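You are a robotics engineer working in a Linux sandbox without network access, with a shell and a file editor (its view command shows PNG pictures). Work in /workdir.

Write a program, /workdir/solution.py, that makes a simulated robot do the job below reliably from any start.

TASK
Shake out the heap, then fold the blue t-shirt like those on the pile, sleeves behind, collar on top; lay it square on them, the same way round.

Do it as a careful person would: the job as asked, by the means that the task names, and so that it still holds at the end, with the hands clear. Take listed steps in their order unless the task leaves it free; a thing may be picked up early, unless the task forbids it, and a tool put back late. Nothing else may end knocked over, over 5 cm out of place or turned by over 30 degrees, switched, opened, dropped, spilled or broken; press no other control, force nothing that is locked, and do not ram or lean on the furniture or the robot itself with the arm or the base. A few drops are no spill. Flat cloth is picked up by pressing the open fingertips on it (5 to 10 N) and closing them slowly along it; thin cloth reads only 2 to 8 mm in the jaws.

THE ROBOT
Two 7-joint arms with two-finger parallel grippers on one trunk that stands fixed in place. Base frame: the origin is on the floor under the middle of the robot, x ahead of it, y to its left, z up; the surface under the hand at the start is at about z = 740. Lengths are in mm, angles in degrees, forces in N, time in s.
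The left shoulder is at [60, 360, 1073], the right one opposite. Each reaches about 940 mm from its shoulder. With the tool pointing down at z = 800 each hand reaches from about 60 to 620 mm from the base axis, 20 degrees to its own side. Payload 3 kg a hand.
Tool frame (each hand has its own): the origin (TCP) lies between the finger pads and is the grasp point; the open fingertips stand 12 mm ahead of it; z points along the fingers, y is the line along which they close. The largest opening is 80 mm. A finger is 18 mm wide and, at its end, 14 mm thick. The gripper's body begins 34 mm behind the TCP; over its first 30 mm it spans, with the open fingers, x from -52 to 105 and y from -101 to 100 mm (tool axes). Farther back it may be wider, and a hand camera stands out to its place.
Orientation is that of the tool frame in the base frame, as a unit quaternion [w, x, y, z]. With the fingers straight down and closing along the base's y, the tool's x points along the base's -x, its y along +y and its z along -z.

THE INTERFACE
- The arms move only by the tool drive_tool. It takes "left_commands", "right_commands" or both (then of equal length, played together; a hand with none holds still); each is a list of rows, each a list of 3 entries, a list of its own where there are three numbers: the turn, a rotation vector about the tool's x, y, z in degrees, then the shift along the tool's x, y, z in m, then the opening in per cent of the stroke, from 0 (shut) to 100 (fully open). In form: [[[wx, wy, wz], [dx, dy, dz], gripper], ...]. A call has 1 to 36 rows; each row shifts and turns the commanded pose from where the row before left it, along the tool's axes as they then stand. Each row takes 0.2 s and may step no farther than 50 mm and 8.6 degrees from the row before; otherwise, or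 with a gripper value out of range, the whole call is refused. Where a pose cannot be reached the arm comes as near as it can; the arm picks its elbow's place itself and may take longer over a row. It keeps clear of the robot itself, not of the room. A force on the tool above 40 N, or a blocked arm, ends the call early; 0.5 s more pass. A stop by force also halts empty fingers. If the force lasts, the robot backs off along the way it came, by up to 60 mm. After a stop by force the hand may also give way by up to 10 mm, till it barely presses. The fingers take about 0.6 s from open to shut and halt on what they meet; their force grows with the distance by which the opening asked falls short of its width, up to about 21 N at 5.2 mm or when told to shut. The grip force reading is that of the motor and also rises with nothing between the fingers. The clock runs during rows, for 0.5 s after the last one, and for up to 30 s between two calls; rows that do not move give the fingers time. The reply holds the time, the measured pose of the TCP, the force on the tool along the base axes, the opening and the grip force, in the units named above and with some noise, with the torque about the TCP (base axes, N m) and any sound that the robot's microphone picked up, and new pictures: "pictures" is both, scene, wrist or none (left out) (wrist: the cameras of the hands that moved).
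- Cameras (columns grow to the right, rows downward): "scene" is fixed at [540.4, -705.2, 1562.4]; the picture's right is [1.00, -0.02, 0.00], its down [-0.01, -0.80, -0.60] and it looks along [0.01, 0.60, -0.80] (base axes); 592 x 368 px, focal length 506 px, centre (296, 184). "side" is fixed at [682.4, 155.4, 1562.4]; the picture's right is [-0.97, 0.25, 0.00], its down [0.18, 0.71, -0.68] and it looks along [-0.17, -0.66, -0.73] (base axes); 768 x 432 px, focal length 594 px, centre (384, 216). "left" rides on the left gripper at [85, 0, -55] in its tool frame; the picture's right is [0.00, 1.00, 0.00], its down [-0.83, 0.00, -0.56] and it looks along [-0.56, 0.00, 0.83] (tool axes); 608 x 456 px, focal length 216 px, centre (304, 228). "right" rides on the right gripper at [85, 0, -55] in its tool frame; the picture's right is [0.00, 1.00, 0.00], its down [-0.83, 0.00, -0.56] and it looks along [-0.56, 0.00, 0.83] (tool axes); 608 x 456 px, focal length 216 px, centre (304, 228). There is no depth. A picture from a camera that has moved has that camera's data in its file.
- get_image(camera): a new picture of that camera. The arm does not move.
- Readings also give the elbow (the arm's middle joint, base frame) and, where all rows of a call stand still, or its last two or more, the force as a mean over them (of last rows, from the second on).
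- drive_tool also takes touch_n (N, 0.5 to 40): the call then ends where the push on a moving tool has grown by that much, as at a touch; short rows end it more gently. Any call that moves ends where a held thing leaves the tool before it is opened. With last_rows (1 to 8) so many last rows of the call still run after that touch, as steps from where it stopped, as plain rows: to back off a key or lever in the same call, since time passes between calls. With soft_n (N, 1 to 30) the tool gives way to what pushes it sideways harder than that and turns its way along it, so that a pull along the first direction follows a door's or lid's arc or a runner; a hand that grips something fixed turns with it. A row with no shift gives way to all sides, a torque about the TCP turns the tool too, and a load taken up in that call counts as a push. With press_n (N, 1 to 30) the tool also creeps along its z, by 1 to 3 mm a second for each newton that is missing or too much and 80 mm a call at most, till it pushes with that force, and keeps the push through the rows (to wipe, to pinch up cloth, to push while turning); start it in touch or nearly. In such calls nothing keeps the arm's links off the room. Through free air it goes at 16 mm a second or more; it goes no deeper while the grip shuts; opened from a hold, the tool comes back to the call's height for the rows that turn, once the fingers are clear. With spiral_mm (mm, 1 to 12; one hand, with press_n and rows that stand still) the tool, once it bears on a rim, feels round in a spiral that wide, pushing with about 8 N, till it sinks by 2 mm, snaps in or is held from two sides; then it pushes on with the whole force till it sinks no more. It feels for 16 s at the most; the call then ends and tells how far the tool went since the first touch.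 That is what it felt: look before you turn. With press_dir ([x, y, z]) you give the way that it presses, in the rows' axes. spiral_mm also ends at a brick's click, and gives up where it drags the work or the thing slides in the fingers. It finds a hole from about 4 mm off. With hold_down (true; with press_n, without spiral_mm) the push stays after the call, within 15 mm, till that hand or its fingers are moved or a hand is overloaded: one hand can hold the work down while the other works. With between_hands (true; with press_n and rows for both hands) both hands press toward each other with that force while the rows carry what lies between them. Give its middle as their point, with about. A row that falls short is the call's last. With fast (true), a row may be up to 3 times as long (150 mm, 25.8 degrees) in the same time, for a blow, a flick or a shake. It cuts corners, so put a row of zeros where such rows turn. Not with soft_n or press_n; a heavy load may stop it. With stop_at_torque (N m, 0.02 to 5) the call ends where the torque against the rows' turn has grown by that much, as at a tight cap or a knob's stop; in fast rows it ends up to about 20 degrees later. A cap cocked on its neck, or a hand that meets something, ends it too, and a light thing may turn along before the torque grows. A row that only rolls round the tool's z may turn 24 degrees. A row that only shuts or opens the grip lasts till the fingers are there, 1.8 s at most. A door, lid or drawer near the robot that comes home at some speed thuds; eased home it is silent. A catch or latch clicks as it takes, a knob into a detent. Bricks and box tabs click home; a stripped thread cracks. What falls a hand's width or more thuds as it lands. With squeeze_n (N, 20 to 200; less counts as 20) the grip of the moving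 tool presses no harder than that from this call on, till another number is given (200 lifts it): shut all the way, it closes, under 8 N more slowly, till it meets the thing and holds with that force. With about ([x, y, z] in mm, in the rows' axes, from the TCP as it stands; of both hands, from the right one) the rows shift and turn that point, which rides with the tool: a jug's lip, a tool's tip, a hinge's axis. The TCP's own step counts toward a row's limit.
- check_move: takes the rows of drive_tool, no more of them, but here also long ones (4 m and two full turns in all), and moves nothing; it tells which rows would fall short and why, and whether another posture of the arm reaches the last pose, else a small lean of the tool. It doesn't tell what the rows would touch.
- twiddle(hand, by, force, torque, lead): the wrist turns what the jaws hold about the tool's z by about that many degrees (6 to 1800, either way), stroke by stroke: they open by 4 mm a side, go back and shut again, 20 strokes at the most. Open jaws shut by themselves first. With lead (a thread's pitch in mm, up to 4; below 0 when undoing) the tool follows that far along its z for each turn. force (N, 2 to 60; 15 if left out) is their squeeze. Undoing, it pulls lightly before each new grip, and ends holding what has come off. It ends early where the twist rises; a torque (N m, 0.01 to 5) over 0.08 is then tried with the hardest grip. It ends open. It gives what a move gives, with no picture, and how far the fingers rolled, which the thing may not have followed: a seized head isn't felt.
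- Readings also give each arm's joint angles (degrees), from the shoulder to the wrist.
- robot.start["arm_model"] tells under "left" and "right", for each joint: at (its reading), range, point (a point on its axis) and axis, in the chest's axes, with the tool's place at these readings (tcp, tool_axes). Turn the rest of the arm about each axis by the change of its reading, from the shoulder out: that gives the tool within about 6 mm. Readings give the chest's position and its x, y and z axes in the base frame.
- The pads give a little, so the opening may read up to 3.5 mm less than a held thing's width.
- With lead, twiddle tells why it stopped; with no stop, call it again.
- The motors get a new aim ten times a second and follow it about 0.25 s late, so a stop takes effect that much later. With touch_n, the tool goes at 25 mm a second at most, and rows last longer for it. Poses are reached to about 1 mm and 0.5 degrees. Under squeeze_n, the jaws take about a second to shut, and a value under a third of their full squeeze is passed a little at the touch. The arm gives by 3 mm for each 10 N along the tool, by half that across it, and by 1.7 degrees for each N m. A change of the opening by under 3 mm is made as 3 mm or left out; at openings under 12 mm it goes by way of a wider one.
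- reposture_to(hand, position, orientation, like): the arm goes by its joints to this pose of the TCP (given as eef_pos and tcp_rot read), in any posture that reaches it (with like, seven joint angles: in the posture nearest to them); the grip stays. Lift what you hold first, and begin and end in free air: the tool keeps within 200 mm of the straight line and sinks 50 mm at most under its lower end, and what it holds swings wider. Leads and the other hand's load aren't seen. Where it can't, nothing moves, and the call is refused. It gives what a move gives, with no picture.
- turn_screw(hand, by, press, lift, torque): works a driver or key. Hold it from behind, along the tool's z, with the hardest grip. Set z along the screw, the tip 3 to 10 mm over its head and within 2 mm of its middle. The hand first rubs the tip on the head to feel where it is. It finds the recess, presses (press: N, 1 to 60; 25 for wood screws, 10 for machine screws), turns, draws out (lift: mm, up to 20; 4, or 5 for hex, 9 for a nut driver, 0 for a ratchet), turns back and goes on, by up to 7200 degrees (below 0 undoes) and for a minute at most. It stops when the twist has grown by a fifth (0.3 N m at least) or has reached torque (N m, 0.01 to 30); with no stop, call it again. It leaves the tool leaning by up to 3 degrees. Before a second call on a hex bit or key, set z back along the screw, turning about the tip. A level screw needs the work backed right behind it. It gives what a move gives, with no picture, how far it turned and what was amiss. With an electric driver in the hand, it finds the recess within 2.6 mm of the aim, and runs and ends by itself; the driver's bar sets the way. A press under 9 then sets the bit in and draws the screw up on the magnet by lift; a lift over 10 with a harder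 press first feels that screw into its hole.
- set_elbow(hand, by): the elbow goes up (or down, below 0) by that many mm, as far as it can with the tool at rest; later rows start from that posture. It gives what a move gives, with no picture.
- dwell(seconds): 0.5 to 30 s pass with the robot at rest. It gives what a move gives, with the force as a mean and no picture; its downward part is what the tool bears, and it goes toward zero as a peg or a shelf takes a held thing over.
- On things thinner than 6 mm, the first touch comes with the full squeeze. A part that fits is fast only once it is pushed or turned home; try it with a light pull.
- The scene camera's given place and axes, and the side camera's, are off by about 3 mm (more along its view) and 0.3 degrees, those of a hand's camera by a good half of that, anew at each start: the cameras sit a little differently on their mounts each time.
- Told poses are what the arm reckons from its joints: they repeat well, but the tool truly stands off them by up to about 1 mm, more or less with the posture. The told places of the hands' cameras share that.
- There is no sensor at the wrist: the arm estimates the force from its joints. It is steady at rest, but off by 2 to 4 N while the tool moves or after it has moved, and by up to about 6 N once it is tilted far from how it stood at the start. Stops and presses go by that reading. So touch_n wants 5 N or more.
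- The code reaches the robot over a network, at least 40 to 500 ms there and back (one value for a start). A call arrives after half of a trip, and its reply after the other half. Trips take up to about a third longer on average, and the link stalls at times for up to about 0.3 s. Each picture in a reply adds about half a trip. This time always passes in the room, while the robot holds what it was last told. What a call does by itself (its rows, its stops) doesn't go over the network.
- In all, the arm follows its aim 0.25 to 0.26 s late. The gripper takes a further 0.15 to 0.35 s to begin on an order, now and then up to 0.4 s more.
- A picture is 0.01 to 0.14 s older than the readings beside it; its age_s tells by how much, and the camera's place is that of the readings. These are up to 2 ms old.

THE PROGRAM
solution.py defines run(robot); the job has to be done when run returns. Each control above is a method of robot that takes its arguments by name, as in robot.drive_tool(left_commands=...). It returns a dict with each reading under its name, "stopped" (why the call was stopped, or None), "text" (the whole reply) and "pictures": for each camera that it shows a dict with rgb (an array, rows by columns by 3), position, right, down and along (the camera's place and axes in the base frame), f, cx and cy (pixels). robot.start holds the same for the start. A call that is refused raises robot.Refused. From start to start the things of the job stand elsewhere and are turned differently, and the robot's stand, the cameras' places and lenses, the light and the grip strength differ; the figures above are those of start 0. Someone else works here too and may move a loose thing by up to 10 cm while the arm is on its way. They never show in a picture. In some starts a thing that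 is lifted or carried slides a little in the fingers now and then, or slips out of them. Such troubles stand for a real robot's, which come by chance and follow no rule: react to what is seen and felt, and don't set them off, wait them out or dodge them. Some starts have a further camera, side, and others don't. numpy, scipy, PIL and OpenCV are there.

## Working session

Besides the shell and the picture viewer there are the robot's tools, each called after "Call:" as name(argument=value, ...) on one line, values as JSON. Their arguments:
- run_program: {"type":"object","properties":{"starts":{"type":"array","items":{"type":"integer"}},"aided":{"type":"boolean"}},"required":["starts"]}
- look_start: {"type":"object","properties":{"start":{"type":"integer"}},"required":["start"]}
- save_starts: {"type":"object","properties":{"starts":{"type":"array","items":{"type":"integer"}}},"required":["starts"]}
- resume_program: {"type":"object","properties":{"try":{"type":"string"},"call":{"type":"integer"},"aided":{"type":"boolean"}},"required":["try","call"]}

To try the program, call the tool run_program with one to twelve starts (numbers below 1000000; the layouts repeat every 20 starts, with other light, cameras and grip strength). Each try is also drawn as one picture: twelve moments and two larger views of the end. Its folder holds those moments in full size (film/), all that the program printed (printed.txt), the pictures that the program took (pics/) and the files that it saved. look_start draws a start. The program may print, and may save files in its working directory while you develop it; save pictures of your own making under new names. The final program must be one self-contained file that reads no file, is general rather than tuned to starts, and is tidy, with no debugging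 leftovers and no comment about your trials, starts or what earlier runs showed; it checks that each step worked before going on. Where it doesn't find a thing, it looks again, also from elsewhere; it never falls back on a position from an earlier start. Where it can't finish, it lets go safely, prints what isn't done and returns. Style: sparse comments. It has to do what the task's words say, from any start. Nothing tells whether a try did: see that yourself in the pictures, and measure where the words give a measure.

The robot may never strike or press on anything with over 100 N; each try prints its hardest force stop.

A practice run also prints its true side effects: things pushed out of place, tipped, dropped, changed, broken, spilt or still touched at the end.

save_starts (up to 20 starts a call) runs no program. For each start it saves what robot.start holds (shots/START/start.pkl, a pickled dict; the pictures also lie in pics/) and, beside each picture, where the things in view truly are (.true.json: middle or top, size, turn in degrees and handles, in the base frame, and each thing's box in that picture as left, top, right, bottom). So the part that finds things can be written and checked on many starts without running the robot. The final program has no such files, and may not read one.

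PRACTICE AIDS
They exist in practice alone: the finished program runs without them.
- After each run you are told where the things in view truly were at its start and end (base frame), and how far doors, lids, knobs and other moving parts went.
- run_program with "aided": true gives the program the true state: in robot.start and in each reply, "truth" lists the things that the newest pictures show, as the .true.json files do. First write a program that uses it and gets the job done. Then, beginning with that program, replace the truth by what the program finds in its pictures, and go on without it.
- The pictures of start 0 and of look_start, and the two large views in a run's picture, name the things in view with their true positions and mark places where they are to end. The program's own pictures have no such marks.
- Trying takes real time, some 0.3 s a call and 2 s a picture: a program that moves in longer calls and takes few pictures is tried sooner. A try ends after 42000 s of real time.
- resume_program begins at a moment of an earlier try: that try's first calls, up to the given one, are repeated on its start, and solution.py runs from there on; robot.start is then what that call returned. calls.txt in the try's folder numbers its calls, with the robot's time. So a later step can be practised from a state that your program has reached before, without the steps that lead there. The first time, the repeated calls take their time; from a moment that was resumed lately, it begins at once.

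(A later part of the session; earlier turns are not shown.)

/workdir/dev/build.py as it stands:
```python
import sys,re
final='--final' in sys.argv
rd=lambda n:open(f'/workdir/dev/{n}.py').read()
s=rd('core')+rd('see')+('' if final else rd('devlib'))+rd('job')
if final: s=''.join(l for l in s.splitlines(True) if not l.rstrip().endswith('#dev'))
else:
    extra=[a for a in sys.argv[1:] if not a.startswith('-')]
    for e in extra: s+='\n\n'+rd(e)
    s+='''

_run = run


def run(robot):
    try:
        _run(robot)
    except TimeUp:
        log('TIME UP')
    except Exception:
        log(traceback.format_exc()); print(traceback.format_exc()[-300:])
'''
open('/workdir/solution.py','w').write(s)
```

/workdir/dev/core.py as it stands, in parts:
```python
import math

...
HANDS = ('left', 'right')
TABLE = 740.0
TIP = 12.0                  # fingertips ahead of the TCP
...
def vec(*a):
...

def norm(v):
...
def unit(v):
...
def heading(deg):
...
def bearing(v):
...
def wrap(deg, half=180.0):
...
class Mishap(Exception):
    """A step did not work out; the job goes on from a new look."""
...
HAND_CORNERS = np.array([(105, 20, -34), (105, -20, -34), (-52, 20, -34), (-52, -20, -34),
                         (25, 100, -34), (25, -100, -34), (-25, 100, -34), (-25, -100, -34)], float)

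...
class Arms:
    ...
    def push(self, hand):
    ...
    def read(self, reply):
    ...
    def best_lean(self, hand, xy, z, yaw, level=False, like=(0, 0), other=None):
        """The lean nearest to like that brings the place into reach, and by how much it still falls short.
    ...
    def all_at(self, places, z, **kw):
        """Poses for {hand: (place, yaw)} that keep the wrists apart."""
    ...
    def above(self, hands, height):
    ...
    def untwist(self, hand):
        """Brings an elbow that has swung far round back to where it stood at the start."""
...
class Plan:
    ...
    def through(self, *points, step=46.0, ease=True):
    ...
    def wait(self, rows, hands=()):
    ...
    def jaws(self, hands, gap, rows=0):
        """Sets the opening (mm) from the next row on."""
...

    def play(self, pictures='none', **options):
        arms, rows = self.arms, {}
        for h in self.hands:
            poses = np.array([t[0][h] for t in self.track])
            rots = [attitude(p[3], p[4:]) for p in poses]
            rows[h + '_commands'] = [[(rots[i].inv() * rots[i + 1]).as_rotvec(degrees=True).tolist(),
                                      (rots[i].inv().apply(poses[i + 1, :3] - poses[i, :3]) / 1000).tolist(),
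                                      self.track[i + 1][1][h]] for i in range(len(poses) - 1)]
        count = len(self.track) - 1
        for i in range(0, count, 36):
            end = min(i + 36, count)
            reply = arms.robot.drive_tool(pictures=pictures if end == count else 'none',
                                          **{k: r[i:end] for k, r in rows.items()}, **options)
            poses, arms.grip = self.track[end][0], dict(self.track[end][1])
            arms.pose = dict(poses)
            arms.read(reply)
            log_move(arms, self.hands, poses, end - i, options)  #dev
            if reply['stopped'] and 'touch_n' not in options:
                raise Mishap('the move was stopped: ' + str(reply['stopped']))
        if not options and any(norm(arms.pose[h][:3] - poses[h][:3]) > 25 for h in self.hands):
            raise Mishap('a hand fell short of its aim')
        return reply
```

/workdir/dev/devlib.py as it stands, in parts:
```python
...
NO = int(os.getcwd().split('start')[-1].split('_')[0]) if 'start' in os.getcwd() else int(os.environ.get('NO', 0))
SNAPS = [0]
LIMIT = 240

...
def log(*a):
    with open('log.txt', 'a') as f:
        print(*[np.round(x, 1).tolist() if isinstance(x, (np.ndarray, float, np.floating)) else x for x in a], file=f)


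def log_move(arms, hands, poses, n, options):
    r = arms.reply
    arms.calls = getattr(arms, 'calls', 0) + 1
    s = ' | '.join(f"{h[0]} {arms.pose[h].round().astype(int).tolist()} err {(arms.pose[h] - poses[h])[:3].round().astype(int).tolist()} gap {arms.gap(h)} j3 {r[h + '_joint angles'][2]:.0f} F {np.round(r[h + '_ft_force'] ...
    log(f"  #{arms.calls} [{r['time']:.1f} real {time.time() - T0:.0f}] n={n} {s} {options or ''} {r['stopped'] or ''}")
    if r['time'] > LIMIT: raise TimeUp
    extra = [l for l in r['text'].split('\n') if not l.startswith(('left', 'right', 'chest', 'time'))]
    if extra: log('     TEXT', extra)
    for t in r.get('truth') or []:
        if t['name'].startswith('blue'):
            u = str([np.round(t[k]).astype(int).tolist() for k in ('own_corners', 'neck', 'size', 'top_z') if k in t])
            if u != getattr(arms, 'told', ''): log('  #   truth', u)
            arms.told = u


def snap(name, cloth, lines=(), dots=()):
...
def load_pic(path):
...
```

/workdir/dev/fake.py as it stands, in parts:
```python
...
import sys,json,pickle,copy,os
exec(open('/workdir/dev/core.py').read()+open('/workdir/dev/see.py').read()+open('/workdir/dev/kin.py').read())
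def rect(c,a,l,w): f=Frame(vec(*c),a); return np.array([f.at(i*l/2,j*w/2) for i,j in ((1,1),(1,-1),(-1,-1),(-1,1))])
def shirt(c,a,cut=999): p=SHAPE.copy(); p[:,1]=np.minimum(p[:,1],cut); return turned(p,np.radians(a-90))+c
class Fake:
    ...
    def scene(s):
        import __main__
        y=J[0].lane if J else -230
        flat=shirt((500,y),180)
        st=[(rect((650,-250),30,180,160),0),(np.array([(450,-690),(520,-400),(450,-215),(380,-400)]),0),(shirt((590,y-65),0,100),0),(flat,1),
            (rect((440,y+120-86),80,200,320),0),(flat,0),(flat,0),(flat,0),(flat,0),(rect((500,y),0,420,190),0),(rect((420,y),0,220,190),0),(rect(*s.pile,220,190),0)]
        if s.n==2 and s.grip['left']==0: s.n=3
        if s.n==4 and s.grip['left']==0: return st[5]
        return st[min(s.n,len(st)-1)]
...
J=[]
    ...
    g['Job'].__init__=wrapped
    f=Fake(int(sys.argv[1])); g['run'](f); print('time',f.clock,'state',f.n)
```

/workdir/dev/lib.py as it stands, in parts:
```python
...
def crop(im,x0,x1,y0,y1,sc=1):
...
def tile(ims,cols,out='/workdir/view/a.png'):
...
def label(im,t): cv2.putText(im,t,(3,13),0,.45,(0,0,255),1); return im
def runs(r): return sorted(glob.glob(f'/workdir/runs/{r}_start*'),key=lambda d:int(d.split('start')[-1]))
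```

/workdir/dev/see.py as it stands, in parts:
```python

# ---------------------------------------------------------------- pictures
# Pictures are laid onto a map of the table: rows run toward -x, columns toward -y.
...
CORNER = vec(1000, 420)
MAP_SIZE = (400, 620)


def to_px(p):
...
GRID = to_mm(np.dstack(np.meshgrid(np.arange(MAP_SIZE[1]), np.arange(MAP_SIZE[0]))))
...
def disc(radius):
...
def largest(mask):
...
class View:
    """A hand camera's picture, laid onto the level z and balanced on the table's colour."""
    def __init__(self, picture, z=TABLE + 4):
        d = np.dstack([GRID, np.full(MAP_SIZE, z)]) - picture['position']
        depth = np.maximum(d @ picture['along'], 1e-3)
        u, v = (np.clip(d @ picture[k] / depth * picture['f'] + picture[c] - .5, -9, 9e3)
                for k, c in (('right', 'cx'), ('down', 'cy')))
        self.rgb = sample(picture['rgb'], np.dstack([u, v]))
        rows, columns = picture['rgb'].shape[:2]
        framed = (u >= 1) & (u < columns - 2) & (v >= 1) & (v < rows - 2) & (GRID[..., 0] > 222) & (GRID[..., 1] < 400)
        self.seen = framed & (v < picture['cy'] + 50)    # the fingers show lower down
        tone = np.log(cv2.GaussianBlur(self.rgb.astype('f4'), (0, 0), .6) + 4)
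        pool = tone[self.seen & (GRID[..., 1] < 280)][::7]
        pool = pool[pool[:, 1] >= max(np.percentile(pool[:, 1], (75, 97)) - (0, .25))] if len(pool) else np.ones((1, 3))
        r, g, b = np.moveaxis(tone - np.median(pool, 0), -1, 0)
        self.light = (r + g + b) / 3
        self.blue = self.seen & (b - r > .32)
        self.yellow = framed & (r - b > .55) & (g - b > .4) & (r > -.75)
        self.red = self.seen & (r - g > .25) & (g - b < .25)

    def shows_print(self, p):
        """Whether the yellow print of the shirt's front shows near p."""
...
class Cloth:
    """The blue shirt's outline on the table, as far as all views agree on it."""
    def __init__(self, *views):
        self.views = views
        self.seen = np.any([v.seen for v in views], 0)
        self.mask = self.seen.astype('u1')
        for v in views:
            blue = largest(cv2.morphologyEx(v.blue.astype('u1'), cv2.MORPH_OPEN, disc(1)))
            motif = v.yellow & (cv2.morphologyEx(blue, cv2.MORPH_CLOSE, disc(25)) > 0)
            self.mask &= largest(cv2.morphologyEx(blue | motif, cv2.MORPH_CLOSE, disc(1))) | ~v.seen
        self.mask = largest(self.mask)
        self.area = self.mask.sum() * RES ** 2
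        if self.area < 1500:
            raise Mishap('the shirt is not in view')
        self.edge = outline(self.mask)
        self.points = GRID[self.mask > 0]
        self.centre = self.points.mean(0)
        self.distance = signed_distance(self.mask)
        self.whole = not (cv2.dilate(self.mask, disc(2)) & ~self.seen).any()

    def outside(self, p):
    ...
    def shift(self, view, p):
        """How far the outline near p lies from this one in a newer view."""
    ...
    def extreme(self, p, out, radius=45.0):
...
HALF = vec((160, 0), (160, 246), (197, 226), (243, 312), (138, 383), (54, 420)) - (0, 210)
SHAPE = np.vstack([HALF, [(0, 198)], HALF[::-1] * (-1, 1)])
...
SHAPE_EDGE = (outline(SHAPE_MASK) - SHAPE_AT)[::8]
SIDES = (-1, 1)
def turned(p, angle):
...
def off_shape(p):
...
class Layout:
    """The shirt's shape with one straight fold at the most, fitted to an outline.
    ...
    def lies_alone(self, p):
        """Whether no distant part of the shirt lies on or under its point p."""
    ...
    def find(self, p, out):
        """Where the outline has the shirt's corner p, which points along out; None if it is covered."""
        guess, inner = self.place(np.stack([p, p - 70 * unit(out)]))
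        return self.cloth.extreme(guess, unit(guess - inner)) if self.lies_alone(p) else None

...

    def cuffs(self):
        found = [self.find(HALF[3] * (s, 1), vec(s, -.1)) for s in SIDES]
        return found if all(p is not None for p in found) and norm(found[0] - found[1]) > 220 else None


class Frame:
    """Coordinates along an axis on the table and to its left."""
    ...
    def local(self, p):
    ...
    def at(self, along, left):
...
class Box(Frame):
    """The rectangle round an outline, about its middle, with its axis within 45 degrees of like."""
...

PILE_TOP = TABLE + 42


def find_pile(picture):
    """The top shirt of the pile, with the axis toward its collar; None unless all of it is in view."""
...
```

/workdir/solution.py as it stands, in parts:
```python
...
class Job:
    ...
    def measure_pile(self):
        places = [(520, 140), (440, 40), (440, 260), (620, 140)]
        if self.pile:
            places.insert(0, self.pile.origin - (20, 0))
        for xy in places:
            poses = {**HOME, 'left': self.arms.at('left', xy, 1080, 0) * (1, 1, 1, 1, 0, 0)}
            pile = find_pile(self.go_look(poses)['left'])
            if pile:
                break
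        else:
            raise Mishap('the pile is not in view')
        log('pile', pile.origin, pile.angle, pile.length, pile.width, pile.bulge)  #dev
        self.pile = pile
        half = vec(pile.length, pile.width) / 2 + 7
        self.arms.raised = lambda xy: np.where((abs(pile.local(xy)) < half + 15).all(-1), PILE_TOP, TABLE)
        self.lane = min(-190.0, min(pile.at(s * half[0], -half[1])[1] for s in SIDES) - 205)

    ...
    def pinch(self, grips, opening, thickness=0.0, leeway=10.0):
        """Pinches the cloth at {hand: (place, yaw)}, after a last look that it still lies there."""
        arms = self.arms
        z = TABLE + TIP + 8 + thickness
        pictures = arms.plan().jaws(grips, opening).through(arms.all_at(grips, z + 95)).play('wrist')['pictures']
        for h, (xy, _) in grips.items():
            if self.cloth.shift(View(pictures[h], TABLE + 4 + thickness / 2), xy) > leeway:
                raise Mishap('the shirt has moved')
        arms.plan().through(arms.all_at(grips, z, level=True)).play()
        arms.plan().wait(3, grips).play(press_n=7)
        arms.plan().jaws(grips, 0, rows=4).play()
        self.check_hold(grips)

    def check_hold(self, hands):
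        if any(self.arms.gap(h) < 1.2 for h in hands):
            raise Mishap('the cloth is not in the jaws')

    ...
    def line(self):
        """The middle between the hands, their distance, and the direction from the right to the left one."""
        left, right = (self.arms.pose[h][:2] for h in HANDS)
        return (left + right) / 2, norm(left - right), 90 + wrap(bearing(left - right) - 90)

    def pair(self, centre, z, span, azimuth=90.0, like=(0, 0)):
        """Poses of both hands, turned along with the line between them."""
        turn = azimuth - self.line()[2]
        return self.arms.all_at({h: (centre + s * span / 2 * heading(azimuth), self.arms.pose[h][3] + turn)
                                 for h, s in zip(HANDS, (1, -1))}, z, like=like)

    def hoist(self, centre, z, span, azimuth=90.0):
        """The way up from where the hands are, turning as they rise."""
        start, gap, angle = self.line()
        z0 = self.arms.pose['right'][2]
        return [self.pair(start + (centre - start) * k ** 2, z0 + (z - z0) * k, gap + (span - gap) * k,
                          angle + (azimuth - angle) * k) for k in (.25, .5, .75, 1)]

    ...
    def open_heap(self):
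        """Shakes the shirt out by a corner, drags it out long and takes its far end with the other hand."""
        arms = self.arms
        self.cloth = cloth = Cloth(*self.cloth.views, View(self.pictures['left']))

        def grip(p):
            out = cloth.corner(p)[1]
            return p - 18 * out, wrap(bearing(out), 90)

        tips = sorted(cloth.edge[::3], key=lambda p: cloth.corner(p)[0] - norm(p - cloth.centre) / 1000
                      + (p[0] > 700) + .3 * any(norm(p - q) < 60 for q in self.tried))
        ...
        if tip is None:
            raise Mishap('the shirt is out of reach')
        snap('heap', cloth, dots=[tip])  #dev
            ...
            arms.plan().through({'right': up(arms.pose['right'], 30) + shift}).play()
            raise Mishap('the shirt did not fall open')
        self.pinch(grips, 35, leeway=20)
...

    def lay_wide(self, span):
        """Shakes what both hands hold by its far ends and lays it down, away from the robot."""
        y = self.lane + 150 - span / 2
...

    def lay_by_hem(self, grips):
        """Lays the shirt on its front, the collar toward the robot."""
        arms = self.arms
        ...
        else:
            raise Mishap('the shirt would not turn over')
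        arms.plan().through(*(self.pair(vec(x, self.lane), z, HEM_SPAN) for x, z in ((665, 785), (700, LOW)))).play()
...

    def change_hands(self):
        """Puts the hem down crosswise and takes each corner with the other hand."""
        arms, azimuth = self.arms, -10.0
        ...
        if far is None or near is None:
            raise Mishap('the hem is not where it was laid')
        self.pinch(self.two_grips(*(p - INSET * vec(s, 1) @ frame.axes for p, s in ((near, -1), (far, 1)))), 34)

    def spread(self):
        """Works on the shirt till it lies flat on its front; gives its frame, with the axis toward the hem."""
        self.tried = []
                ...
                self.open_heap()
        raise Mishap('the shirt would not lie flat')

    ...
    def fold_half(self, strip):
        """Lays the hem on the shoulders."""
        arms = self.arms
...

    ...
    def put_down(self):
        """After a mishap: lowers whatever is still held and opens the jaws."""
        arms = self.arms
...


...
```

View /workdir/view/a.png

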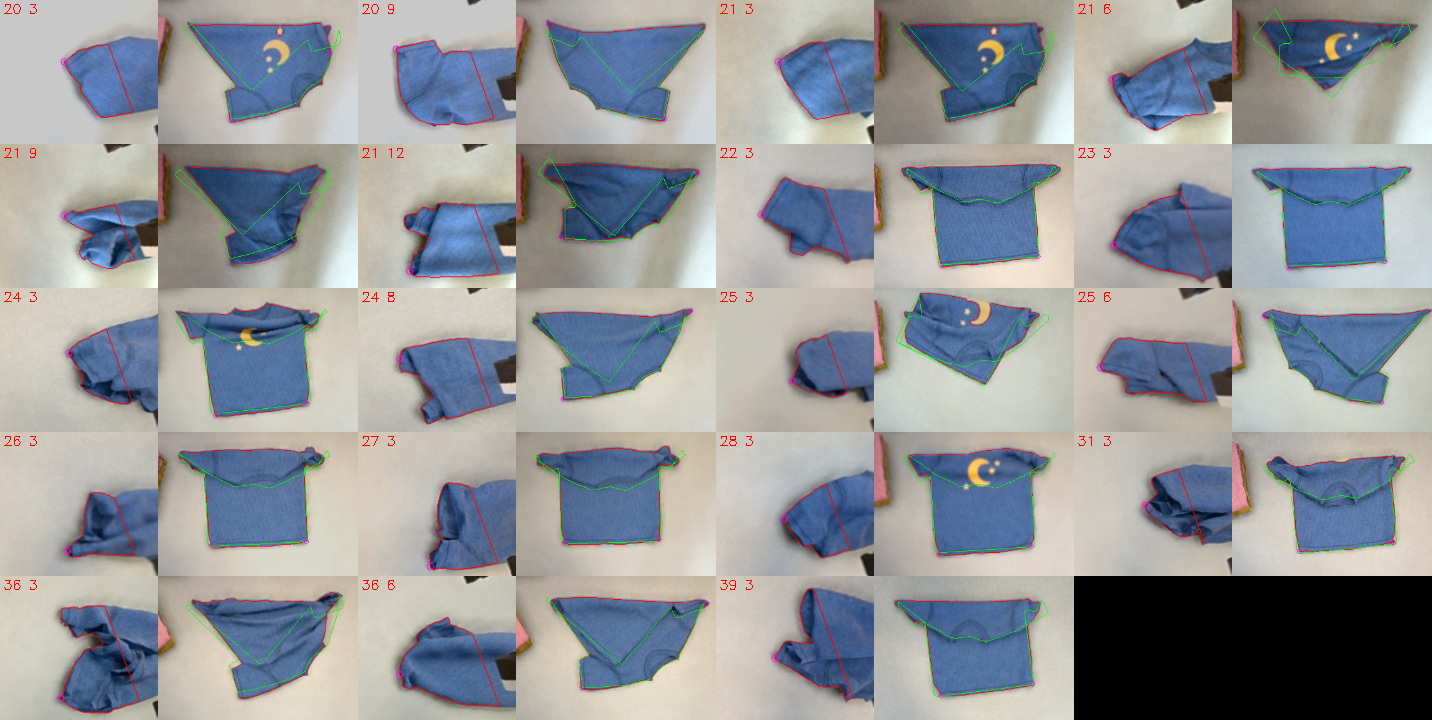

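```bash
cd /workdir; python3 - <<'E'
exec(open('/workdir/dev/lib.py').read())
ims=[]
for s in (22,23,26,27,28):
    d=f'/workdir/runs/006_start{s}'
    L=open(d+'/log.txt').read().split('\n')
    for f in sorted(glob.glob(d+'/pics/*right.png')):
        p=load_pic(f)
        if 890<p['position'][2]<930 and abs(p['down'][1])<.1 and p['position'][0]<420:
            ims.append(label(cv2.resize(p['rgb'][60:330,154:454,::-1].copy(),None,fx=.9,fy=.9),f'{s} '+os.path.basename(f)))
a=cv2.imread(sorted(glob.glob('/workdir/runs/006_start27/film/04*'))[0]); b=cv2.imread(sorted(glob.glob('/workdir/runs/006_start27/film/07*'))[0])
print(a.shape)
for x in (a,b): h,w=x.shape[:2]; ims.append(cv2.resize(x[int(h*.1):int(h*.9),int(w*.55):],(270,243)))
tile(ims,6)
E
```

```text
(400, 640, 3)
```

View /workdir/view/a.png

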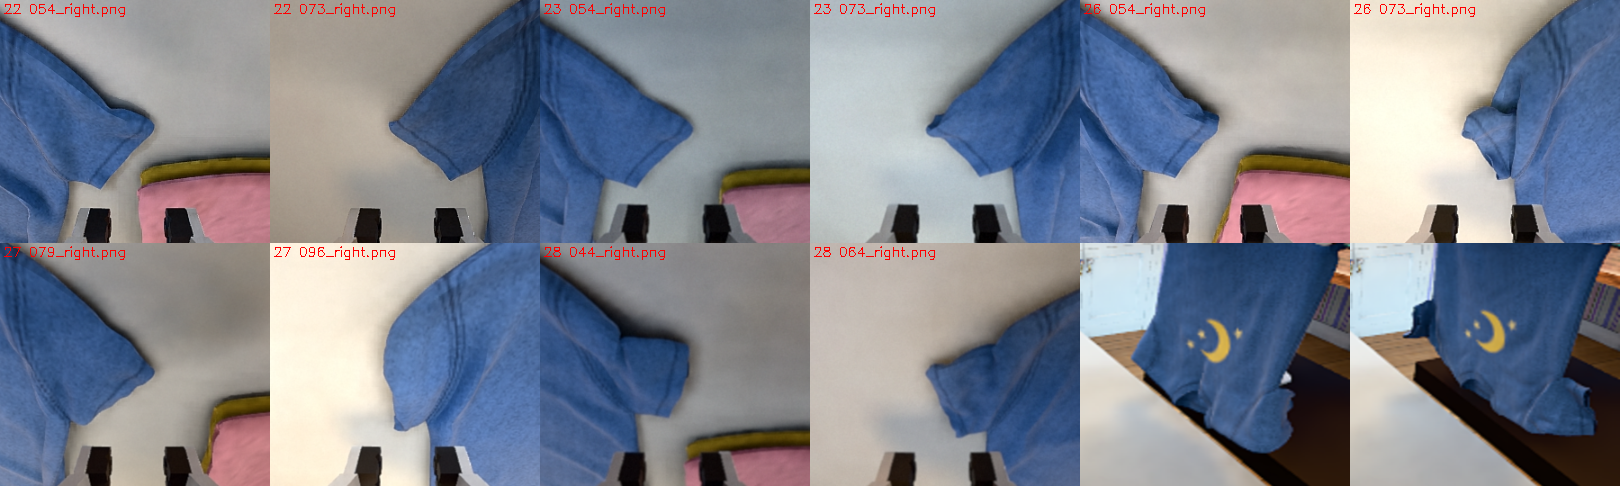

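```bash
cd /workdir; cat > dev/t_basket.py <<'E'
exec(open('/workdir/dev/lib.py').read())
ims=[]
fs=[d+'/pics/001_left.png' for d in runs('006')]+[f'/workdir/shots/{i}/pics/000_left.png' for i in (3,6,9,15,17,18)]
for f in fs:
    p=load_pic(f); v=View(p,TABLE+30)
    g=cv2.GaussianBlur(v.light,(0,0),1.2)
    e=np.hypot(*np.gradient(g))
    cloth=cv2.dilate((v.blue|(largest(v.red)>0)).astype('u1'),disc(14))>0
    busy=(e>.018)&~cloth&(cv2.erode(v.seen.astype('u1'),disc(3))>0)&(GRID[...,1]<250)&(GRID[...,0]>700)
    n,lab,st,_=cv2.connectedComponentsWithStats(busy.astype('u1'))
    im=np.clip(v.rgb*(200/np.percentile(v.rgb[v.seen],80)),0,255).astype('u1')[...,::-1].copy(); im[~v.seen]//=2
    im[busy]=(0,200,0); t=''
    keep=np.isin(lab,[k for k in range(1,n) if st[k,2]>60]); im[keep]=(0,0,255)
    if keep.any(): t='%d %d'%tuple(GRID[keep].min(0))
    ims.append(label(crop(im,600,920,-300,330,1.1),f.split('/')[3][-2:]+' '+t))
tile(ims,4)
E
python3 dev/t_basket.py; python3 -c "
import json;print([x for x in json.load(open('/workdir/shots/4/pics/000_left.true.json'))['things'] if 'bask' in x['name']])"
```

```text
[{'name': 'washing basket', 'centre': [879.0, 92.0, 770.0], 'size': [300.0, 216.0, 60.0], 'yaw': -87.0, 'tilt': 0, 'foot_top_z': [740.0, 800.0], 'box': [271, 229, 420, 316]}]
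```

View /workdir/view/a.png

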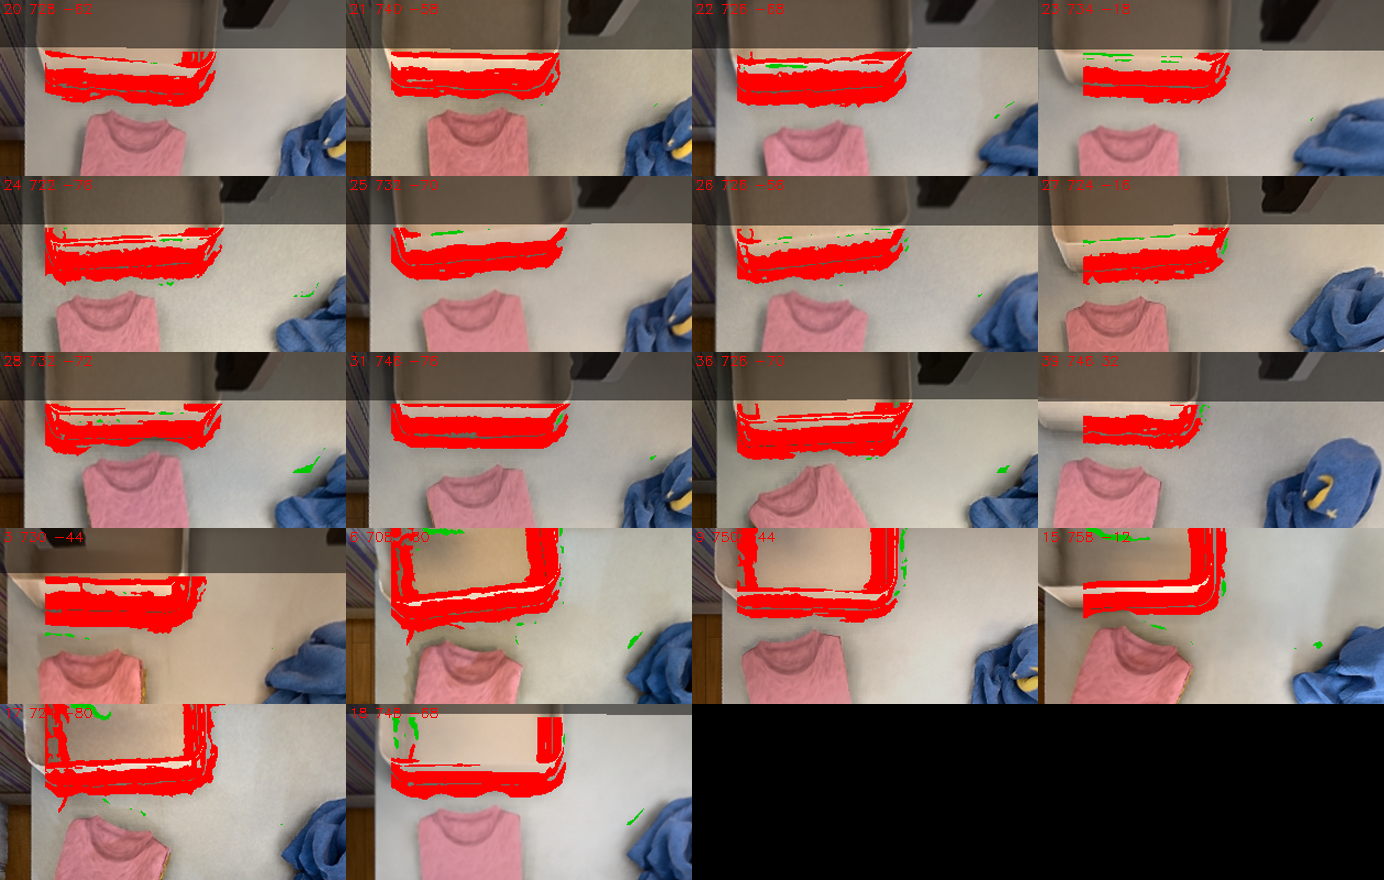

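```bash
cd /workdir; tail -3 runs/006_start23/calls.txt | cut -c1-400; python3 - <<'E'
s=open('dev/see.py').read()
s=s.replace('''PILE_TOP = TABLE + 42
''','''PILE_TOP = TABLE + 42
BASKET_TOP = TABLE + 62
''')
s+='''

def find_basket(picture, pile):
    """The near right corner of what stands behind the pile."""
    view = View(picture, TABLE + 30)
    edges = np.hypot(*np.gradient(cv2.GaussianBlur(view.light, (0, 0), 1.2))) > .018
    edges &= cv2.dilate((view.blue | largest(view.red)).astype('u1'), disc(14)) == 0
    edges &= (cv2.erode(view.seen.astype('u1'), disc(3)) > 0) & (GRID[..., 0] > pile.origin[0] + 100)
    wall = GRID[largest(edges & (GRID[..., 1] < pile.origin[1] + 100)) > 0]
    if len(wall) < 500:
        return pile.origin + (140, -220)
    return wall.min(0) + (28, -5)
'''
s=s.replace('''        self.whole = not (cv2.dilate(self.mask, disc(2)) & ~self.seen).any()''','''        self.whole = not (cv2.dilate(self.mask, disc(2)) & ~self.seen & (GRID[..., 0] > NEAR_EDGE)).any()''')
s=s.replace("(GRID[..., 0] > 222)","(GRID[..., 0] > NEAR_EDGE)").replace("MAP_SIZE = (400, 620)\n","MAP_SIZE = (400, 620)\nNEAR_EDGE = 222\n")
s=s.replace('''        return self.cloth.extreme(guess, unit(guess - inner)) if self.lies_alone(p) else None''','''        return self.cloth.extreme(guess, unit(guess - inner), 38) if self.lies_alone(p) else None''')
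s=s.replace('''    def cuffs(self):
        found = [self.find(HALF[3] * (s, 1), vec(s, -.1)) for s in SIDES]
        return found if all(p is not None for p in found) and norm(found[0] - found[1]) > 220 else None
''','''    def cuffs(self):
        found = (self.find(HALF[3] * (s, 1), vec(s, -.1)) for s in SIDES)
        return [p for p in found if p is not None and self.cloth.corner(p)[0] < .33]
''')
s=s.replace('''PILE_TOP = TABLE + 42
''','''def flat_frame(cloth):
    """The frame of a shirt that lies flat, about its middle and with the axis toward the hem; else None."""
    fit = Layout(cloth, flat=True)
    marks = fit.place(np.vstack([vec((160, 0), (160, 220), (175, 290), (125, 375), (54, 420)) * (s, 1) for s in SIDES]) - (0, 210))
    log('flat', fit.error, cloth.outside(marks), off_shape(turned(cloth.edge - fit.q[:2], -fit.q[2])).max())  #dev
    if fit.error > 20 or cloth.outside(marks).max() > 20 or off_shape(turned(cloth.edge - fit.q[:2], -fit.q[2])).max() > 30:
        return None
    rough = Frame(fit.q[:2], math.degrees(fit.q[2]) - 90)
    p = rough.local(cloth.edge)
    body, neck = (rough.at(u, (lambda v: (v.min() + v.max()) / 2)(p[abs(p[:, 0] - u) < 5, 1])) for u in (110, -185))
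    return Frame(neck + unit(body - neck) * 185, bearing(body - neck))


PILE_TOP = TABLE + 42
''')
open('dev/see.py','w').write(s)

s=open('dev/core.py').read()
s=s.replace('''                         (25, 100, -34), (25, -100, -34), (-25, 100, -34), (-25, -100, -34)], float)''','''                         *((x, y, -34) for x in (-28, 28) for y in (-100, -60, 60, 100))], float)''')
s=s.replace('''    def play(self, pictures='none', **options):''','''    def play(self, pictures='none', again=True, **options):''')
s=s.replace('''        if not options and any(norm(arms.pose[h][:3] - poses[h][:3]) > 25 for h in self.hands):
            raise''','''        if not options and any(norm(arms.pose[h][:3] - poses[h][:3]) > 25 for h in self.hands):
            if again:
                return arms.plan().through({h: poses[h] for h in self.hands}).play(pictures, False)
            raise''')
open('dev/core.py','w').write(s)

s=open('dev/devlib.py').read()
s=s.replace('''    extra = [l for l in r['text'].split('\\n') if not l.startswith(('left', 'right', 'chest', 'time'))]''','''    extra = [l for l in r['text'].split('\\n') if not l.startswith(('left_', 'right_', 'chest', 'time', 'stops so far'))]
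    if max(norm((arms.pose[h] - poses[h])[:3]) for h in hands) > 12: extra.append([r[h + '_joint angles'] for h in HANDS])''')
s=s.replace("LIMIT = 240","LIMIT = 300").replace("SNAPS = [0]","SNAPS = [0]\nVAR = NO // 20 % 12")
s=s.replace("np.round(x, 1).tolist()","np.round(np.float64(x), 1).tolist()")
open('dev/devlib.py','w').write(s)
E
cat > dev/job.py <<'E'


# ---------------------------------------------------------------- the job

HOME = {'left': vec(430, 280, 1120, -50, 8, -10), 'right': vec(400, -300, 1180, 0, 0, 0)}
LOOKOUTS = ((400, -300), (540, -300), (400, -560), (420, -60))
LOW = TABLE + TIP + 12      # the TCP's height where a corner is let go
INSET = 14.0
HEM_SPAN = 2 * (HALF[0, 0] - INSET)


def up(pose, height):
    return pose + vec(0, 0, height, 0, 0, 0)


class Job:
    def __init__(self, robot):
        self.arms = Arms(robot)
        self.cloth = self.pile = self.pictures = self.lane = None
        self.tried = []

    # ------------------------------------------------------------ looking

    def go_look(self, poses):
        arms = self.arms
        low = [h for h in HANDS if arms.pose[h][2] < TABLE + 120]
        pictures = arms.plan().through(*([arms.above(low, 80)] if low else []), poses).wait(1).play('wrist')['pictures']
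        for h in HANDS:
            arms.untwist(h)
        return pictures

    def survey(self, height=4.0):
        self.cloth = None
        for xy in LOOKOUTS:
            pictures = self.go_look({**HOME, 'right': vec(*xy, *HOME['right'][2:])})
            with contextlib.suppress(Mishap):
                self.cloth, self.pictures = Cloth(View(pictures['right'], TABLE + height)), pictures
                if self.cloth.whole:
                    break
        if self.cloth is None:
            raise Mishap('the shirt is not in view')
        return self.cloth

    def measure_pile(self):
        places = [(520, 140), (440, 40), (440, 260), (620, 140)]
        if self.pile:
            places.insert(0, self.pile.origin - (50, 0))
        for xy in places:
            picture = self.go_look({**HOME, 'left': vec(*xy, 1080, 0, 0, 0)})['left']
            if pile := find_pile(picture):
                break
        else:
            raise Mishap('the pile is not in view')
        self.pile, basket = pile, find_basket(picture, pile)
        half = vec(pile.length, pile.width) / 2 + 7
        self.arms.raised = lambda xy: np.where((xy > basket).all(-1), BASKET_TOP,
                                               np.where((abs(pile.local(xy)) < half + 15).all(-1), PILE_TOP, TABLE))
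        self.lane = min(-190.0, basket[1] - 125, *(pile.at(s * half[0], -half[1])[1] - 205 for s in SIDES))
        log('pile', pile.origin, pile.angle, pile.length, pile.width, 'basket', basket, 'lane', self.lane)  #dev

    # ------------------------------------------------------------ handling

    def reaches(self, grips):
        return all(self.arms.best_lean(h, xy, LOW - 8, yaw, level=True)[1] == 0 for h, (xy, yaw) in grips.items())

    def pinch(self, grips, opening, thickness=0.0, leeway=16.0, tilt=(0, 0)):
        """Pinches the cloth at {hand: (place, yaw)}, after a last look that it still lies there."""
        arms = self.arms
        z = TABLE + TIP + 7 + thickness
        pictures = arms.plan().jaws(grips, opening).through(arms.all_at(grips, z + 95)).play('wrist')['pictures']
        for h, (xy, _) in grips.items():
            if self.cloth.shift(View(pictures[h], TABLE + 4 + thickness), xy) > leeway:
                raise Mishap('the shirt has moved')
        arms.plan().through({h: p + (0, 0, 0, 0, *tilt) for h, p in arms.all_at(grips, z, level=True).items()}).play()
        for _ in range(4):
            before = dict(arms.pose)
            arms.plan().wait(4, grips).play(press_n=8)
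            if all(arms.push(h) > 5.5 or before[h][2] - arms.pose[h][2] < 1.5 for h in grips):
                break
        arms.plan().jaws(grips, 0, rows=4).play()
        self.check_hold(grips)

    def check_hold(self, hands):
        if any(self.arms.gap(h) < 1.0 for h in hands):
            raise Mishap('the cloth is not in the jaws')

    def let_go(self, hands, onward=(0, 0)):
        """Opens the jaws and leaves; going onward first wipes the curl out of the cloth's end."""
        arms, plan = self.arms, self.arms.plan()
        places = {h: (arms.pose[h][:2] + onward, arms.pose[h][3]) for h in hands}
        z = max(arms.pose[h][2] for h in hands)
        if any(onward):
            plan.jaws(hands, 22, rows=3).jaws(hands, 50).through(arms.all_at(places, z + 4), step=25)
        else:
            plan.jaws(hands, 50, rows=4)
        plan.through(arms.all_at(places, z + 110)).play()

    def shake(self, hands):
        rest = {h: self.arms.pose[h] for h in hands}
        plan = self.arms.plan()
        for poses in ({h: up(p, 70) for h, p in rest.items()}, rest) * 2:
            plan.through(poses, step=140, ease=False).wait(1)
        plan.play(fast=True)
        self.check_hold(hands)

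    def line(self):
        """The middle between the hands, their distance, and the direction from the right to the left one."""
        left, right = (self.arms.pose[h][:2] for h in HANDS)
        return (left + right) / 2, norm(left - right), 90 + wrap(bearing(left - right) - 90)

    def pair(self, centre, z, span, azimuth=90.0, like=(0, 0)):
        """Poses of both hands, turned along with the line between them."""
        turn = azimuth - self.line()[2]
        return self.arms.all_at({h: (centre + s * span / 2 * heading(azimuth), self.arms.pose[h][3] + turn)
                                 for h, s in zip(HANDS, (1, -1))}, z, like=like)

    def hoist(self, centre, z, span, azimuth=90.0):
        """The way up from where the hands are, turning as they rise."""
        start, gap, angle = self.line()
        z0 = self.arms.pose['right'][2]
        return [self.pair(start + (centre - start) * k ** 2, z0 + (z - z0) * k, gap + (span - gap) * k,
                          angle + (azimuth - angle) * k) for k in (.25, .5, .75, 1)]

    @staticmethod
    def two_grips(left, right):
        azimuth = 90 + wrap(bearing(left - right) - 90)
        return {'left': (left, azimuth - 180), 'right': (right, azimuth)}

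    def corner_grips(self, corners, inset):
        left, right = sorted(corners, key=lambda p: -p[1])
        return self.two_grips(*(p - inset * self.cloth.corner(p)[1] for p in (left, right)))

    # ------------------------------------------------------------ shaking out

    def open_heap(self, cuffs):
        """Shakes the shirt out by a corner, drags it out long and takes its far end with the other hand."""
        arms = self.arms
        self.cloth = cloth = Cloth(*self.cloth.views, View(self.pictures['left']))

        def grip(p):
            out = cloth.corner(p)[1]
            return p - 18 * out, wrap(bearing(out), 90)

        tips = cuffs + sorted(cloth.edge[::3], key=lambda p: cloth.corner(p)[0] - norm(p - cloth.centre) / 1000
                              + (p[0] > 700) + .3 * any(norm(p - q) < 60 for q in self.tried))
        tip = next((p for p in tips if self.reaches({'right': grip(p)})), None)
        if tip is None:
            raise Mishap('the shirt is out of reach')
        snap('heap', cloth, dots=[tip])  #dev
        place, yaw = grip(tip)
        self.tried = [tip]
        self.pinch({'right': (place, yaw)}, 36, leeway=25)
        yaw = -90 if heading(yaw) @ (tip - place) > 0 else 90
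        arms.plan().through(arms.above(['right'], 120), {'right': vec(410, -70, 1270, yaw, 0, 0)}).play()
        self.shake(['right'])
        arms.plan().wait(2).through({'right': vec(450, -690, LOW + 10, yaw, 0, 0)},
                                    ).play()
        self.check_hold(['right'])

        picture = arms.plan().through({'left': vec(420, -150, 1020, -70, 0, 0)}).wait(1).play('wrist')['pictures']['left']
        self.cloth = cloth = Cloth(View(picture, TABLE + 8))
        tip = cloth.edge[np.argmax(norm(cloth.edge - arms.pose['right'][:2]))]
        snap('dragged', cloth, dots=[tip])  #dev
        out = cloth.corner(tip, 50)[1]
        grips = {'left': (tip - 14 * out, np.clip(bearing(out), 45, 135) - 180)}
        if not self.reaches(grips):
            raise Mishap('the shirt did not fall open')
        self.pinch(grips, 35, leeway=25)
        self.lay_wide(self.line()[1] + 10)

    def lay_wide(self, span):
        """Shakes what both hands hold by its far ends and lays it down, away from the robot."""
        y = self.lane + 140 - span / 2
        self.arms.plan().through(*self.hoist(vec(300, y), 1130, span)).play()
        self.shake(HANDS)
        self.arms.plan().wait(2).through(*(self.pair(vec(x, y), z, span)
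                                           for x, z in ((330, 1060), (600, 795), (650, LOW)))).play()
        self.tried = [self.arms.pose[h][:2] for h in HANDS]
        self.let_go(HANDS)

    def lay_by_hem(self, grips):
        """Lays the shirt on its front, the collar toward the robot."""
        arms = self.arms
        self.pinch(grips, 34)
        for _ in range(2):
            arms.plan().through(*self.hoist(vec(235, self.lane), 1210, HEM_SPAN)).play()
            self.shake(HANDS)
            pictures = arms.plan().wait(3).through(self.pair(vec(550, self.lane), 890, HEM_SPAN)).play('wrist')['pictures']
            if not any(View(pictures[h]).shows_print(vec(420, self.lane)) for h in HANDS):
                break
            self.change_hands()
        else:
            raise Mishap('the shirt would not turn over')
        far = 700 if VAR % 3 == 0 else 685
        arms.plan().through(*(self.pair(vec(x, self.lane), z, HEM_SPAN) for x, z in ((far - 35, 790), (far, LOW)))).play()
        self.let_go(HANDS)

    def change_hands(self):
        """Puts the hem down crosswise and takes each corner with the other hand."""
        arms, azimuth = self.arms, -10.0
        end = vec(450, self.lane + 120)
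        start = end - 130 * heading(azimuth + 90)
        arms.plan().through(*self.hoist(start, 1180, HEM_SPAN, azimuth)).play()
        arms.plan().through(self.pair(start, 880, HEM_SPAN, azimuth), self.pair(end, LOW, HEM_SPAN, azimuth)).play()
        places = [arms.pose[h][:2] for h in HANDS]
        self.let_go(HANDS)
        cloth = self.survey()
        frame = Frame(end, azimuth)
        far, near = (cloth.extreme(p, unit(vec(s, 1) @ frame.axes), 60) for p, s in zip(places, (1, -1)))
        snap('crosswise', cloth, dots=[far, near])  #dev
        if far is None or near is None:
            raise Mishap('the hem is not where it was laid')
        self.pinch(self.two_grips(*(p - INSET * vec(s, 1) @ frame.axes for p, s in ((near, -1), (far, 1)))), 34)

    def spread(self):
        """Works on the shirt till it lies flat on its front; gives its frame, with the axis toward the hem."""
        for turn in range(10):
            cloth = self.survey()
            frame = flat_frame(cloth) if turn else None
            if frame and abs(frame.angle) < 20 and not cloth.views[0].shows_print(frame.at(-75, 0)):
                snap('flat', cloth, [[frame.at(-v, u) for u, v in SHAPE]])  #dev
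                return frame
            layout = Layout(cloth)
            hem, cuffs = (layout.hem(), layout.cuffs()) if turn and layout.error < 18 else (None, [])
            log('layout', layout.error, hem is not None, len(cuffs))  #dev
            snap('layout', cloth, [layout.place(SHAPE_EDGE)], hem or cuffs)  #dev
            if hem and layout.error < 15 and self.reaches(grips := self.corner_grips(hem, INSET * 1.4)):
                self.lay_by_hem(grips)
            elif len(cuffs) == 2 and norm(cuffs[0] - cuffs[1]) > 220 and self.reaches(grips := self.corner_grips(cuffs, 18)):
                self.pinch(grips, 36)
                self.lay_wide(430)
            else:
                self.open_heap(cuffs)
        raise Mishap('the shirt would not lie flat')

    # ------------------------------------------------------------ folding

    def turn_over(self, place, to, yaw, wipe):
        arms = self.arms
        self.pinch({'right': (place, yaw)}, 28)
        rise = .4 * norm(to - place)
        way = [arms.at('right', place + (to - place) * (1 - math.cos(a)) / 2, LOW + 3 + rise * math.sin(a), yaw)
               for a in np.linspace(0, math.pi, 9)[1:]]
        arms.plan().through(*({'right': p} for p in way), step=32).play()
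        self.check_hold(['right'])
        self.let_go(['right'], wipe * unit(to - place))

    def fold_sides(self, frame):
        half = self.pile.width / 2 + 5
        for side in (1, -1):
            corner = self.cloth.extreme(frame.at(210, side * 160), unit(vec(1, side) @ frame.axes), 60)
            cuff = self.cloth.extreme(frame.at(-102, side * 230), side * frame.axes[1], 70)
            if corner is None or cuff is None:
                raise Mishap('the shirt does not lie flat')
            u, v = frame.local(corner) - (INSET + 2, side * INSET)
            self.turn_over(frame.at(u, v), frame.at(u - 6, v - side * 112), frame.angle, 40)
            if VAR % 4 > 1: snap('hemfold', self.survey())  #dev
            else: self.survey()  #dev
            cuff = self.cloth.extreme(cuff, side * frame.axes[1], 50)
            u, v = frame.local(cuff - 17 * self.cloth.corner(cuff)[1])
            slack = max(0, 222 - side * v) / 2 * (self.cloth.corner(cuff)[0] < .33)
            log('sleeve', side, u, v, slack)  #dev
            self.turn_over(frame.at(u, v), frame.at(u, side * (2 * half - slack) - v), frame.angle + 90 * side * (VAR % 2), 0 if VAR % 2 else 50)
            self.survey(8)
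            snap('side', self.cloth, [[frame.at(a * 210, b * half) for a, b in ((1, 1), (1, -1), (-1, -1), (-1, 1))]])  #dev
        strip = Box(self.cloth.edge, frame.angle)
        log('strip', strip.origin, strip.angle, strip.length, strip.width, strip.bulge)  #dev
        return strip

    def end_grips(self, box, along):
        return self.two_grips(box.at(along, 75), box.at(along, -75))

    def carry(self, frame, way, span, pictures='none', step=32):
        """Moves the pair of hands through (along, height of the TCP) in the frame."""
        reply = self.arms.plan().through(*(self.pair(frame.at(u, 0), z, span, frame.angle + 90) for u, z in way), step=step).play(pictures)
        self.check_hold(HANDS)
        return reply

    def fold_half_a(self, strip):
        """Lays the shoulders on the hem."""
        start = 26 - strip.length / 2
        p = strip.local(self.cloth.edge)
        hem = np.median(p[(p[:, 0] > 0) & (abs(p[:, 1]) < 50), 0])
        self.pinch(self.end_grips(strip, start), 32, thickness=2, leeway=22)
        goal = hem - 8
        d = goal - start
        self.carry(strip, [(start + d * (1 - math.cos(a)) / 2, LOW + 14 + .4 * d * math.sin(a)) for a in np.linspace(0, math.pi, 9)[1:]], 150)
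        self.let_go(HANDS, 25 * strip.axes[0])

    def fold_half_b(self, strip):
        """Lays the hem on the shoulders."""
        p = strip.local(self.cloth.edge)
        end = np.median(p[(p[:, 0] > 0) & (abs(p[:, 1]) < 50), 0]) - INSET - 4
        self.pinch(self.end_grips(strip, end), 36, thickness=4, leeway=25)
        pictures = self.carry(strip, [(end - back, LOW + z) for back, z in ((10, 70), (25, 140), (50, 200))], 150, 'wrist')['pictures']
        cloth = Cloth(*(View(pictures[h]) for h in HANDS))
        p = strip.local(cloth.edge)
        neck = p[:, 0].min()
        sides = p[abs(p[:, 0] - neck - 60) < 10, 1]
        middle = (sides.min() + sides.max()) / 2
        log('neck', neck, middle, -strip.length / 2)  #dev
        frame = Frame(strip.at(neck + 30 + INSET + 4, middle), strip.angle)
        self.carry(frame, [(u, LOW + z) for u, z in ((190, 190), (110, 140), (40, 75), (0, 12))], 150)
        self.let_go(HANDS, -35 * strip.axes[0])

    def fold_half(self, strip):
        (self.fold_half_a if VAR % 3 == 0 else self.fold_half_b)(strip)
        pack = Box(self.survey(14).edge, strip.angle)
        snap('half', self.cloth)  #dev
        log('pack', pack.origin, pack.angle, pack.length, pack.width, pack.bulge)  #dev
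        return pack

    def stack(self, pack):
        """Takes the folded shirt by one end and lays it on the pile."""
        arms, pile = self.arms, self.pile
        end = 1 if VAR % 3 == 2 else -1
        by_collar = VAR % 3 == 1
        grip = 42 if by_collar else 16
        start = end * (pack.length / 2 - grip)
        self.pinch(self.end_grips(pack, start), 44, thickness=8, leeway=25, tilt=-end * 5 * pack.axes[0])
        hang = pack.length - grip
        self.carry(pack, [(start - end * ahead, LOW + z) for ahead, z in ((15, 70), (70, 160), (110, hang + 80))], 150, 'both')
        way = 1 if by_collar else -1
        goal = way * (pack.length / 2 - grip)
        self.carry(pile, [(goal - way * (hang + (60 if by_collar else 35)), PILE_TOP + TIP + hang + 20)], 150, 'both')
        self.carry(pile, [(goal - way * before, PILE_TOP + TIP + z) for before, z in ((40, 45), (0, 18))], 150, 'both', 25)
        self.let_go(HANDS, way * 30 * pile.axes[0] * by_collar)
        picture = self.go_look({**HOME, 'left': vec(*(pile.origin - (20, 0)), 1080, 0, 0, 0)})['left']
        self.cloth = Cloth(View(picture, PILE_TOP + 10))
        top = Box(self.cloth.edge, pile.angle)
        snap('end', self.cloth, [[pile.at(a * 229 / 2, b * 189 / 2) for a, b in ((1, 1), (1, -1), (-1, -1), (-1, 1))]])  #dev
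        log('top', pile.local(top.origin), top.angle - pile.angle, top.length, top.width, top.bulge)  #dev

    def put_down(self):
        """After a mishap: lowers whatever is still held and opens the jaws."""
        arms = self.arms
        holding = [h for h in HANDS if arms.grip[h] == 0]
        if holding:
            drop = min(arms.pose[h][2] for h in holding) - LOW - 70
            if drop > 0:
                arms.plan().through({h: arms.at(h, np.clip(arms.pose[h][:2], (380, -650), (650, 300)), arms.pose[h][2] - drop, arms.pose[h][3])
                                     for h in holding}).play()
            self.let_go(holding)


def run(robot):
    job = Job(robot)
    for _ in range(4):
        try:
            job.put_down()
            job.measure_pile()
            strip = job.fold_sides(job.spread())
            job.stack(job.fold_half(strip))
            return
        except Mishap as mishap:
            log('MISHAP', mishap)  #dev
            if job.arms.reply['time'] > 150: return  #dev
E
sed -i 's/^import math$/import contextlib\nimport math/' dev/core.py
python3 - <<'E'
s=open('/workdir/dev/fake.py').read()
s=s.replace("f=Fake(int(sys.argv[1]))","f=Fake(int(sys.argv[1])%20)").replace("y=J[0].lane if J else -230","y=J and J[0].lane or -230")
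s=s.replace("flat=shirt((500,y),180)","flat=shirt((510,y),180)").replace("rect((500,y),0,420,190),0),(rect((420,y)","rect((510,y),0,420,190),0),(rect((470,y)").replace("rect((440,y+120-86)","rect((450,y+120-86)")
open('/workdir/dev/fake.py','w').write(s)
E
python3 dev/build.py
for i in 11 39 59 56 30; do python3 dev/fake.py $i; grep -v '^  #' /tmp/fake/log.txt | grep -A12 -E 'MISHAP|Trace' | cut -c1-200; done; grep -v '^  #' /tmp/fake/log.txt | cut -c1-150 | tr '\n' ';'
cat > dev/t_flat.py <<'E'
exec(open('/workdir/dev/lib.py').read())
os.chdir('/tmp'); 
def log(*a): pass
for d in runs(sys.argv[1]):
    out=[]
    for f in sorted(glob.glob(d+'/pics/*right.png'))[2:]:
        p=load_pic(f)
        if abs(p['position'][2]-1235)>5 or abs(p['position'][0]-315)>8 or abs(p['position'][1]+300)>8: continue
        c=Cloth(View(p))
        if c.area>125e3: fr=flat_frame(c); out.append('F%d'%fr.angle if fr else 'notflat')
        elif c.area>70e3: L=Layout(c); out.append('%.0f/%s%d'%(L.error,'H' if L.hem() else '',len(L.cuffs())))
    print(d[-2:],*out)
E
python3 dev/t_flat.py 006
```

```text
60 182.5 s drive_tool
61 189.1 s drive_tool
62 191.9 s drive_tool
time 231.3999999999999 state 11
time 232.4999999999999 state 11
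time 231.6999999999999 state 11
time 233.2999999999999 state 11
time 232.09999999999988 state 11
pile [613.6, 167.1] 9.1 233.5 189.5 basket [753.6, -52.9] lane -190.0;layout 83.3 False 0;shift 1.0;shift 1.0;flat 44.4 [39.5, -0.4, -10.4, 23.9, 69.2, 38.2, 0.4, -11.1, 25.1, 69.8] 27.5;layout 0.8 True 2;shift 1.0;shift 1.0;print 1764.0;shift 1.0;shift 1.0;print 0.0;print 0.0;flat 1.2 [1.7, -0.8, -49.0, -13.1, -0.5, 0.3, -1.2, -48.7, -13.3, -0.4] 1.9;print 0.0;shift 1.0;sleeve 1 -97.4 224.8 0.0;shift 1.0;shift 3.0;sleeve -1 -94.7 -222.4 0.0;shift 1.0;strip [508.0, -191.0] 0.2 416.5 186.2 2.3;shift 3.0;shift 3.0;neck -208.3 1.4 -208.3;pack [467.0, -192.1] -0.2 214.5 184.1 2.2;shift 7.0;shift 3.0;top [-0.6, 0.0] -0.0 220.6 191.8 0.5;20 13/1 26/H0 26/H0 26/H0 6/2 11/H2 14/2
21 14/1 27/1 13/2 11/H2
22 4/H2 F1 notflat 5/1 8/1 14/0
23 5/H2 F1 notflat 6/1 10/1 15/0
24 10/H2 F1 F1 F1 5/2
25 23/H1 5/1 11/H2 22/H0
26 7/H2 F-1 13/1 8/1 8/1 13/0 14/1
27 8/H2 F0 F0 F1 notflat 9/0 9/0 13/0
28 9/H2 F2 10/1 5/1 14/0 13/0
31 11/H2
36 17/1 4/1 12/H2
39 8/H2 F3 F2 F4 F3
```

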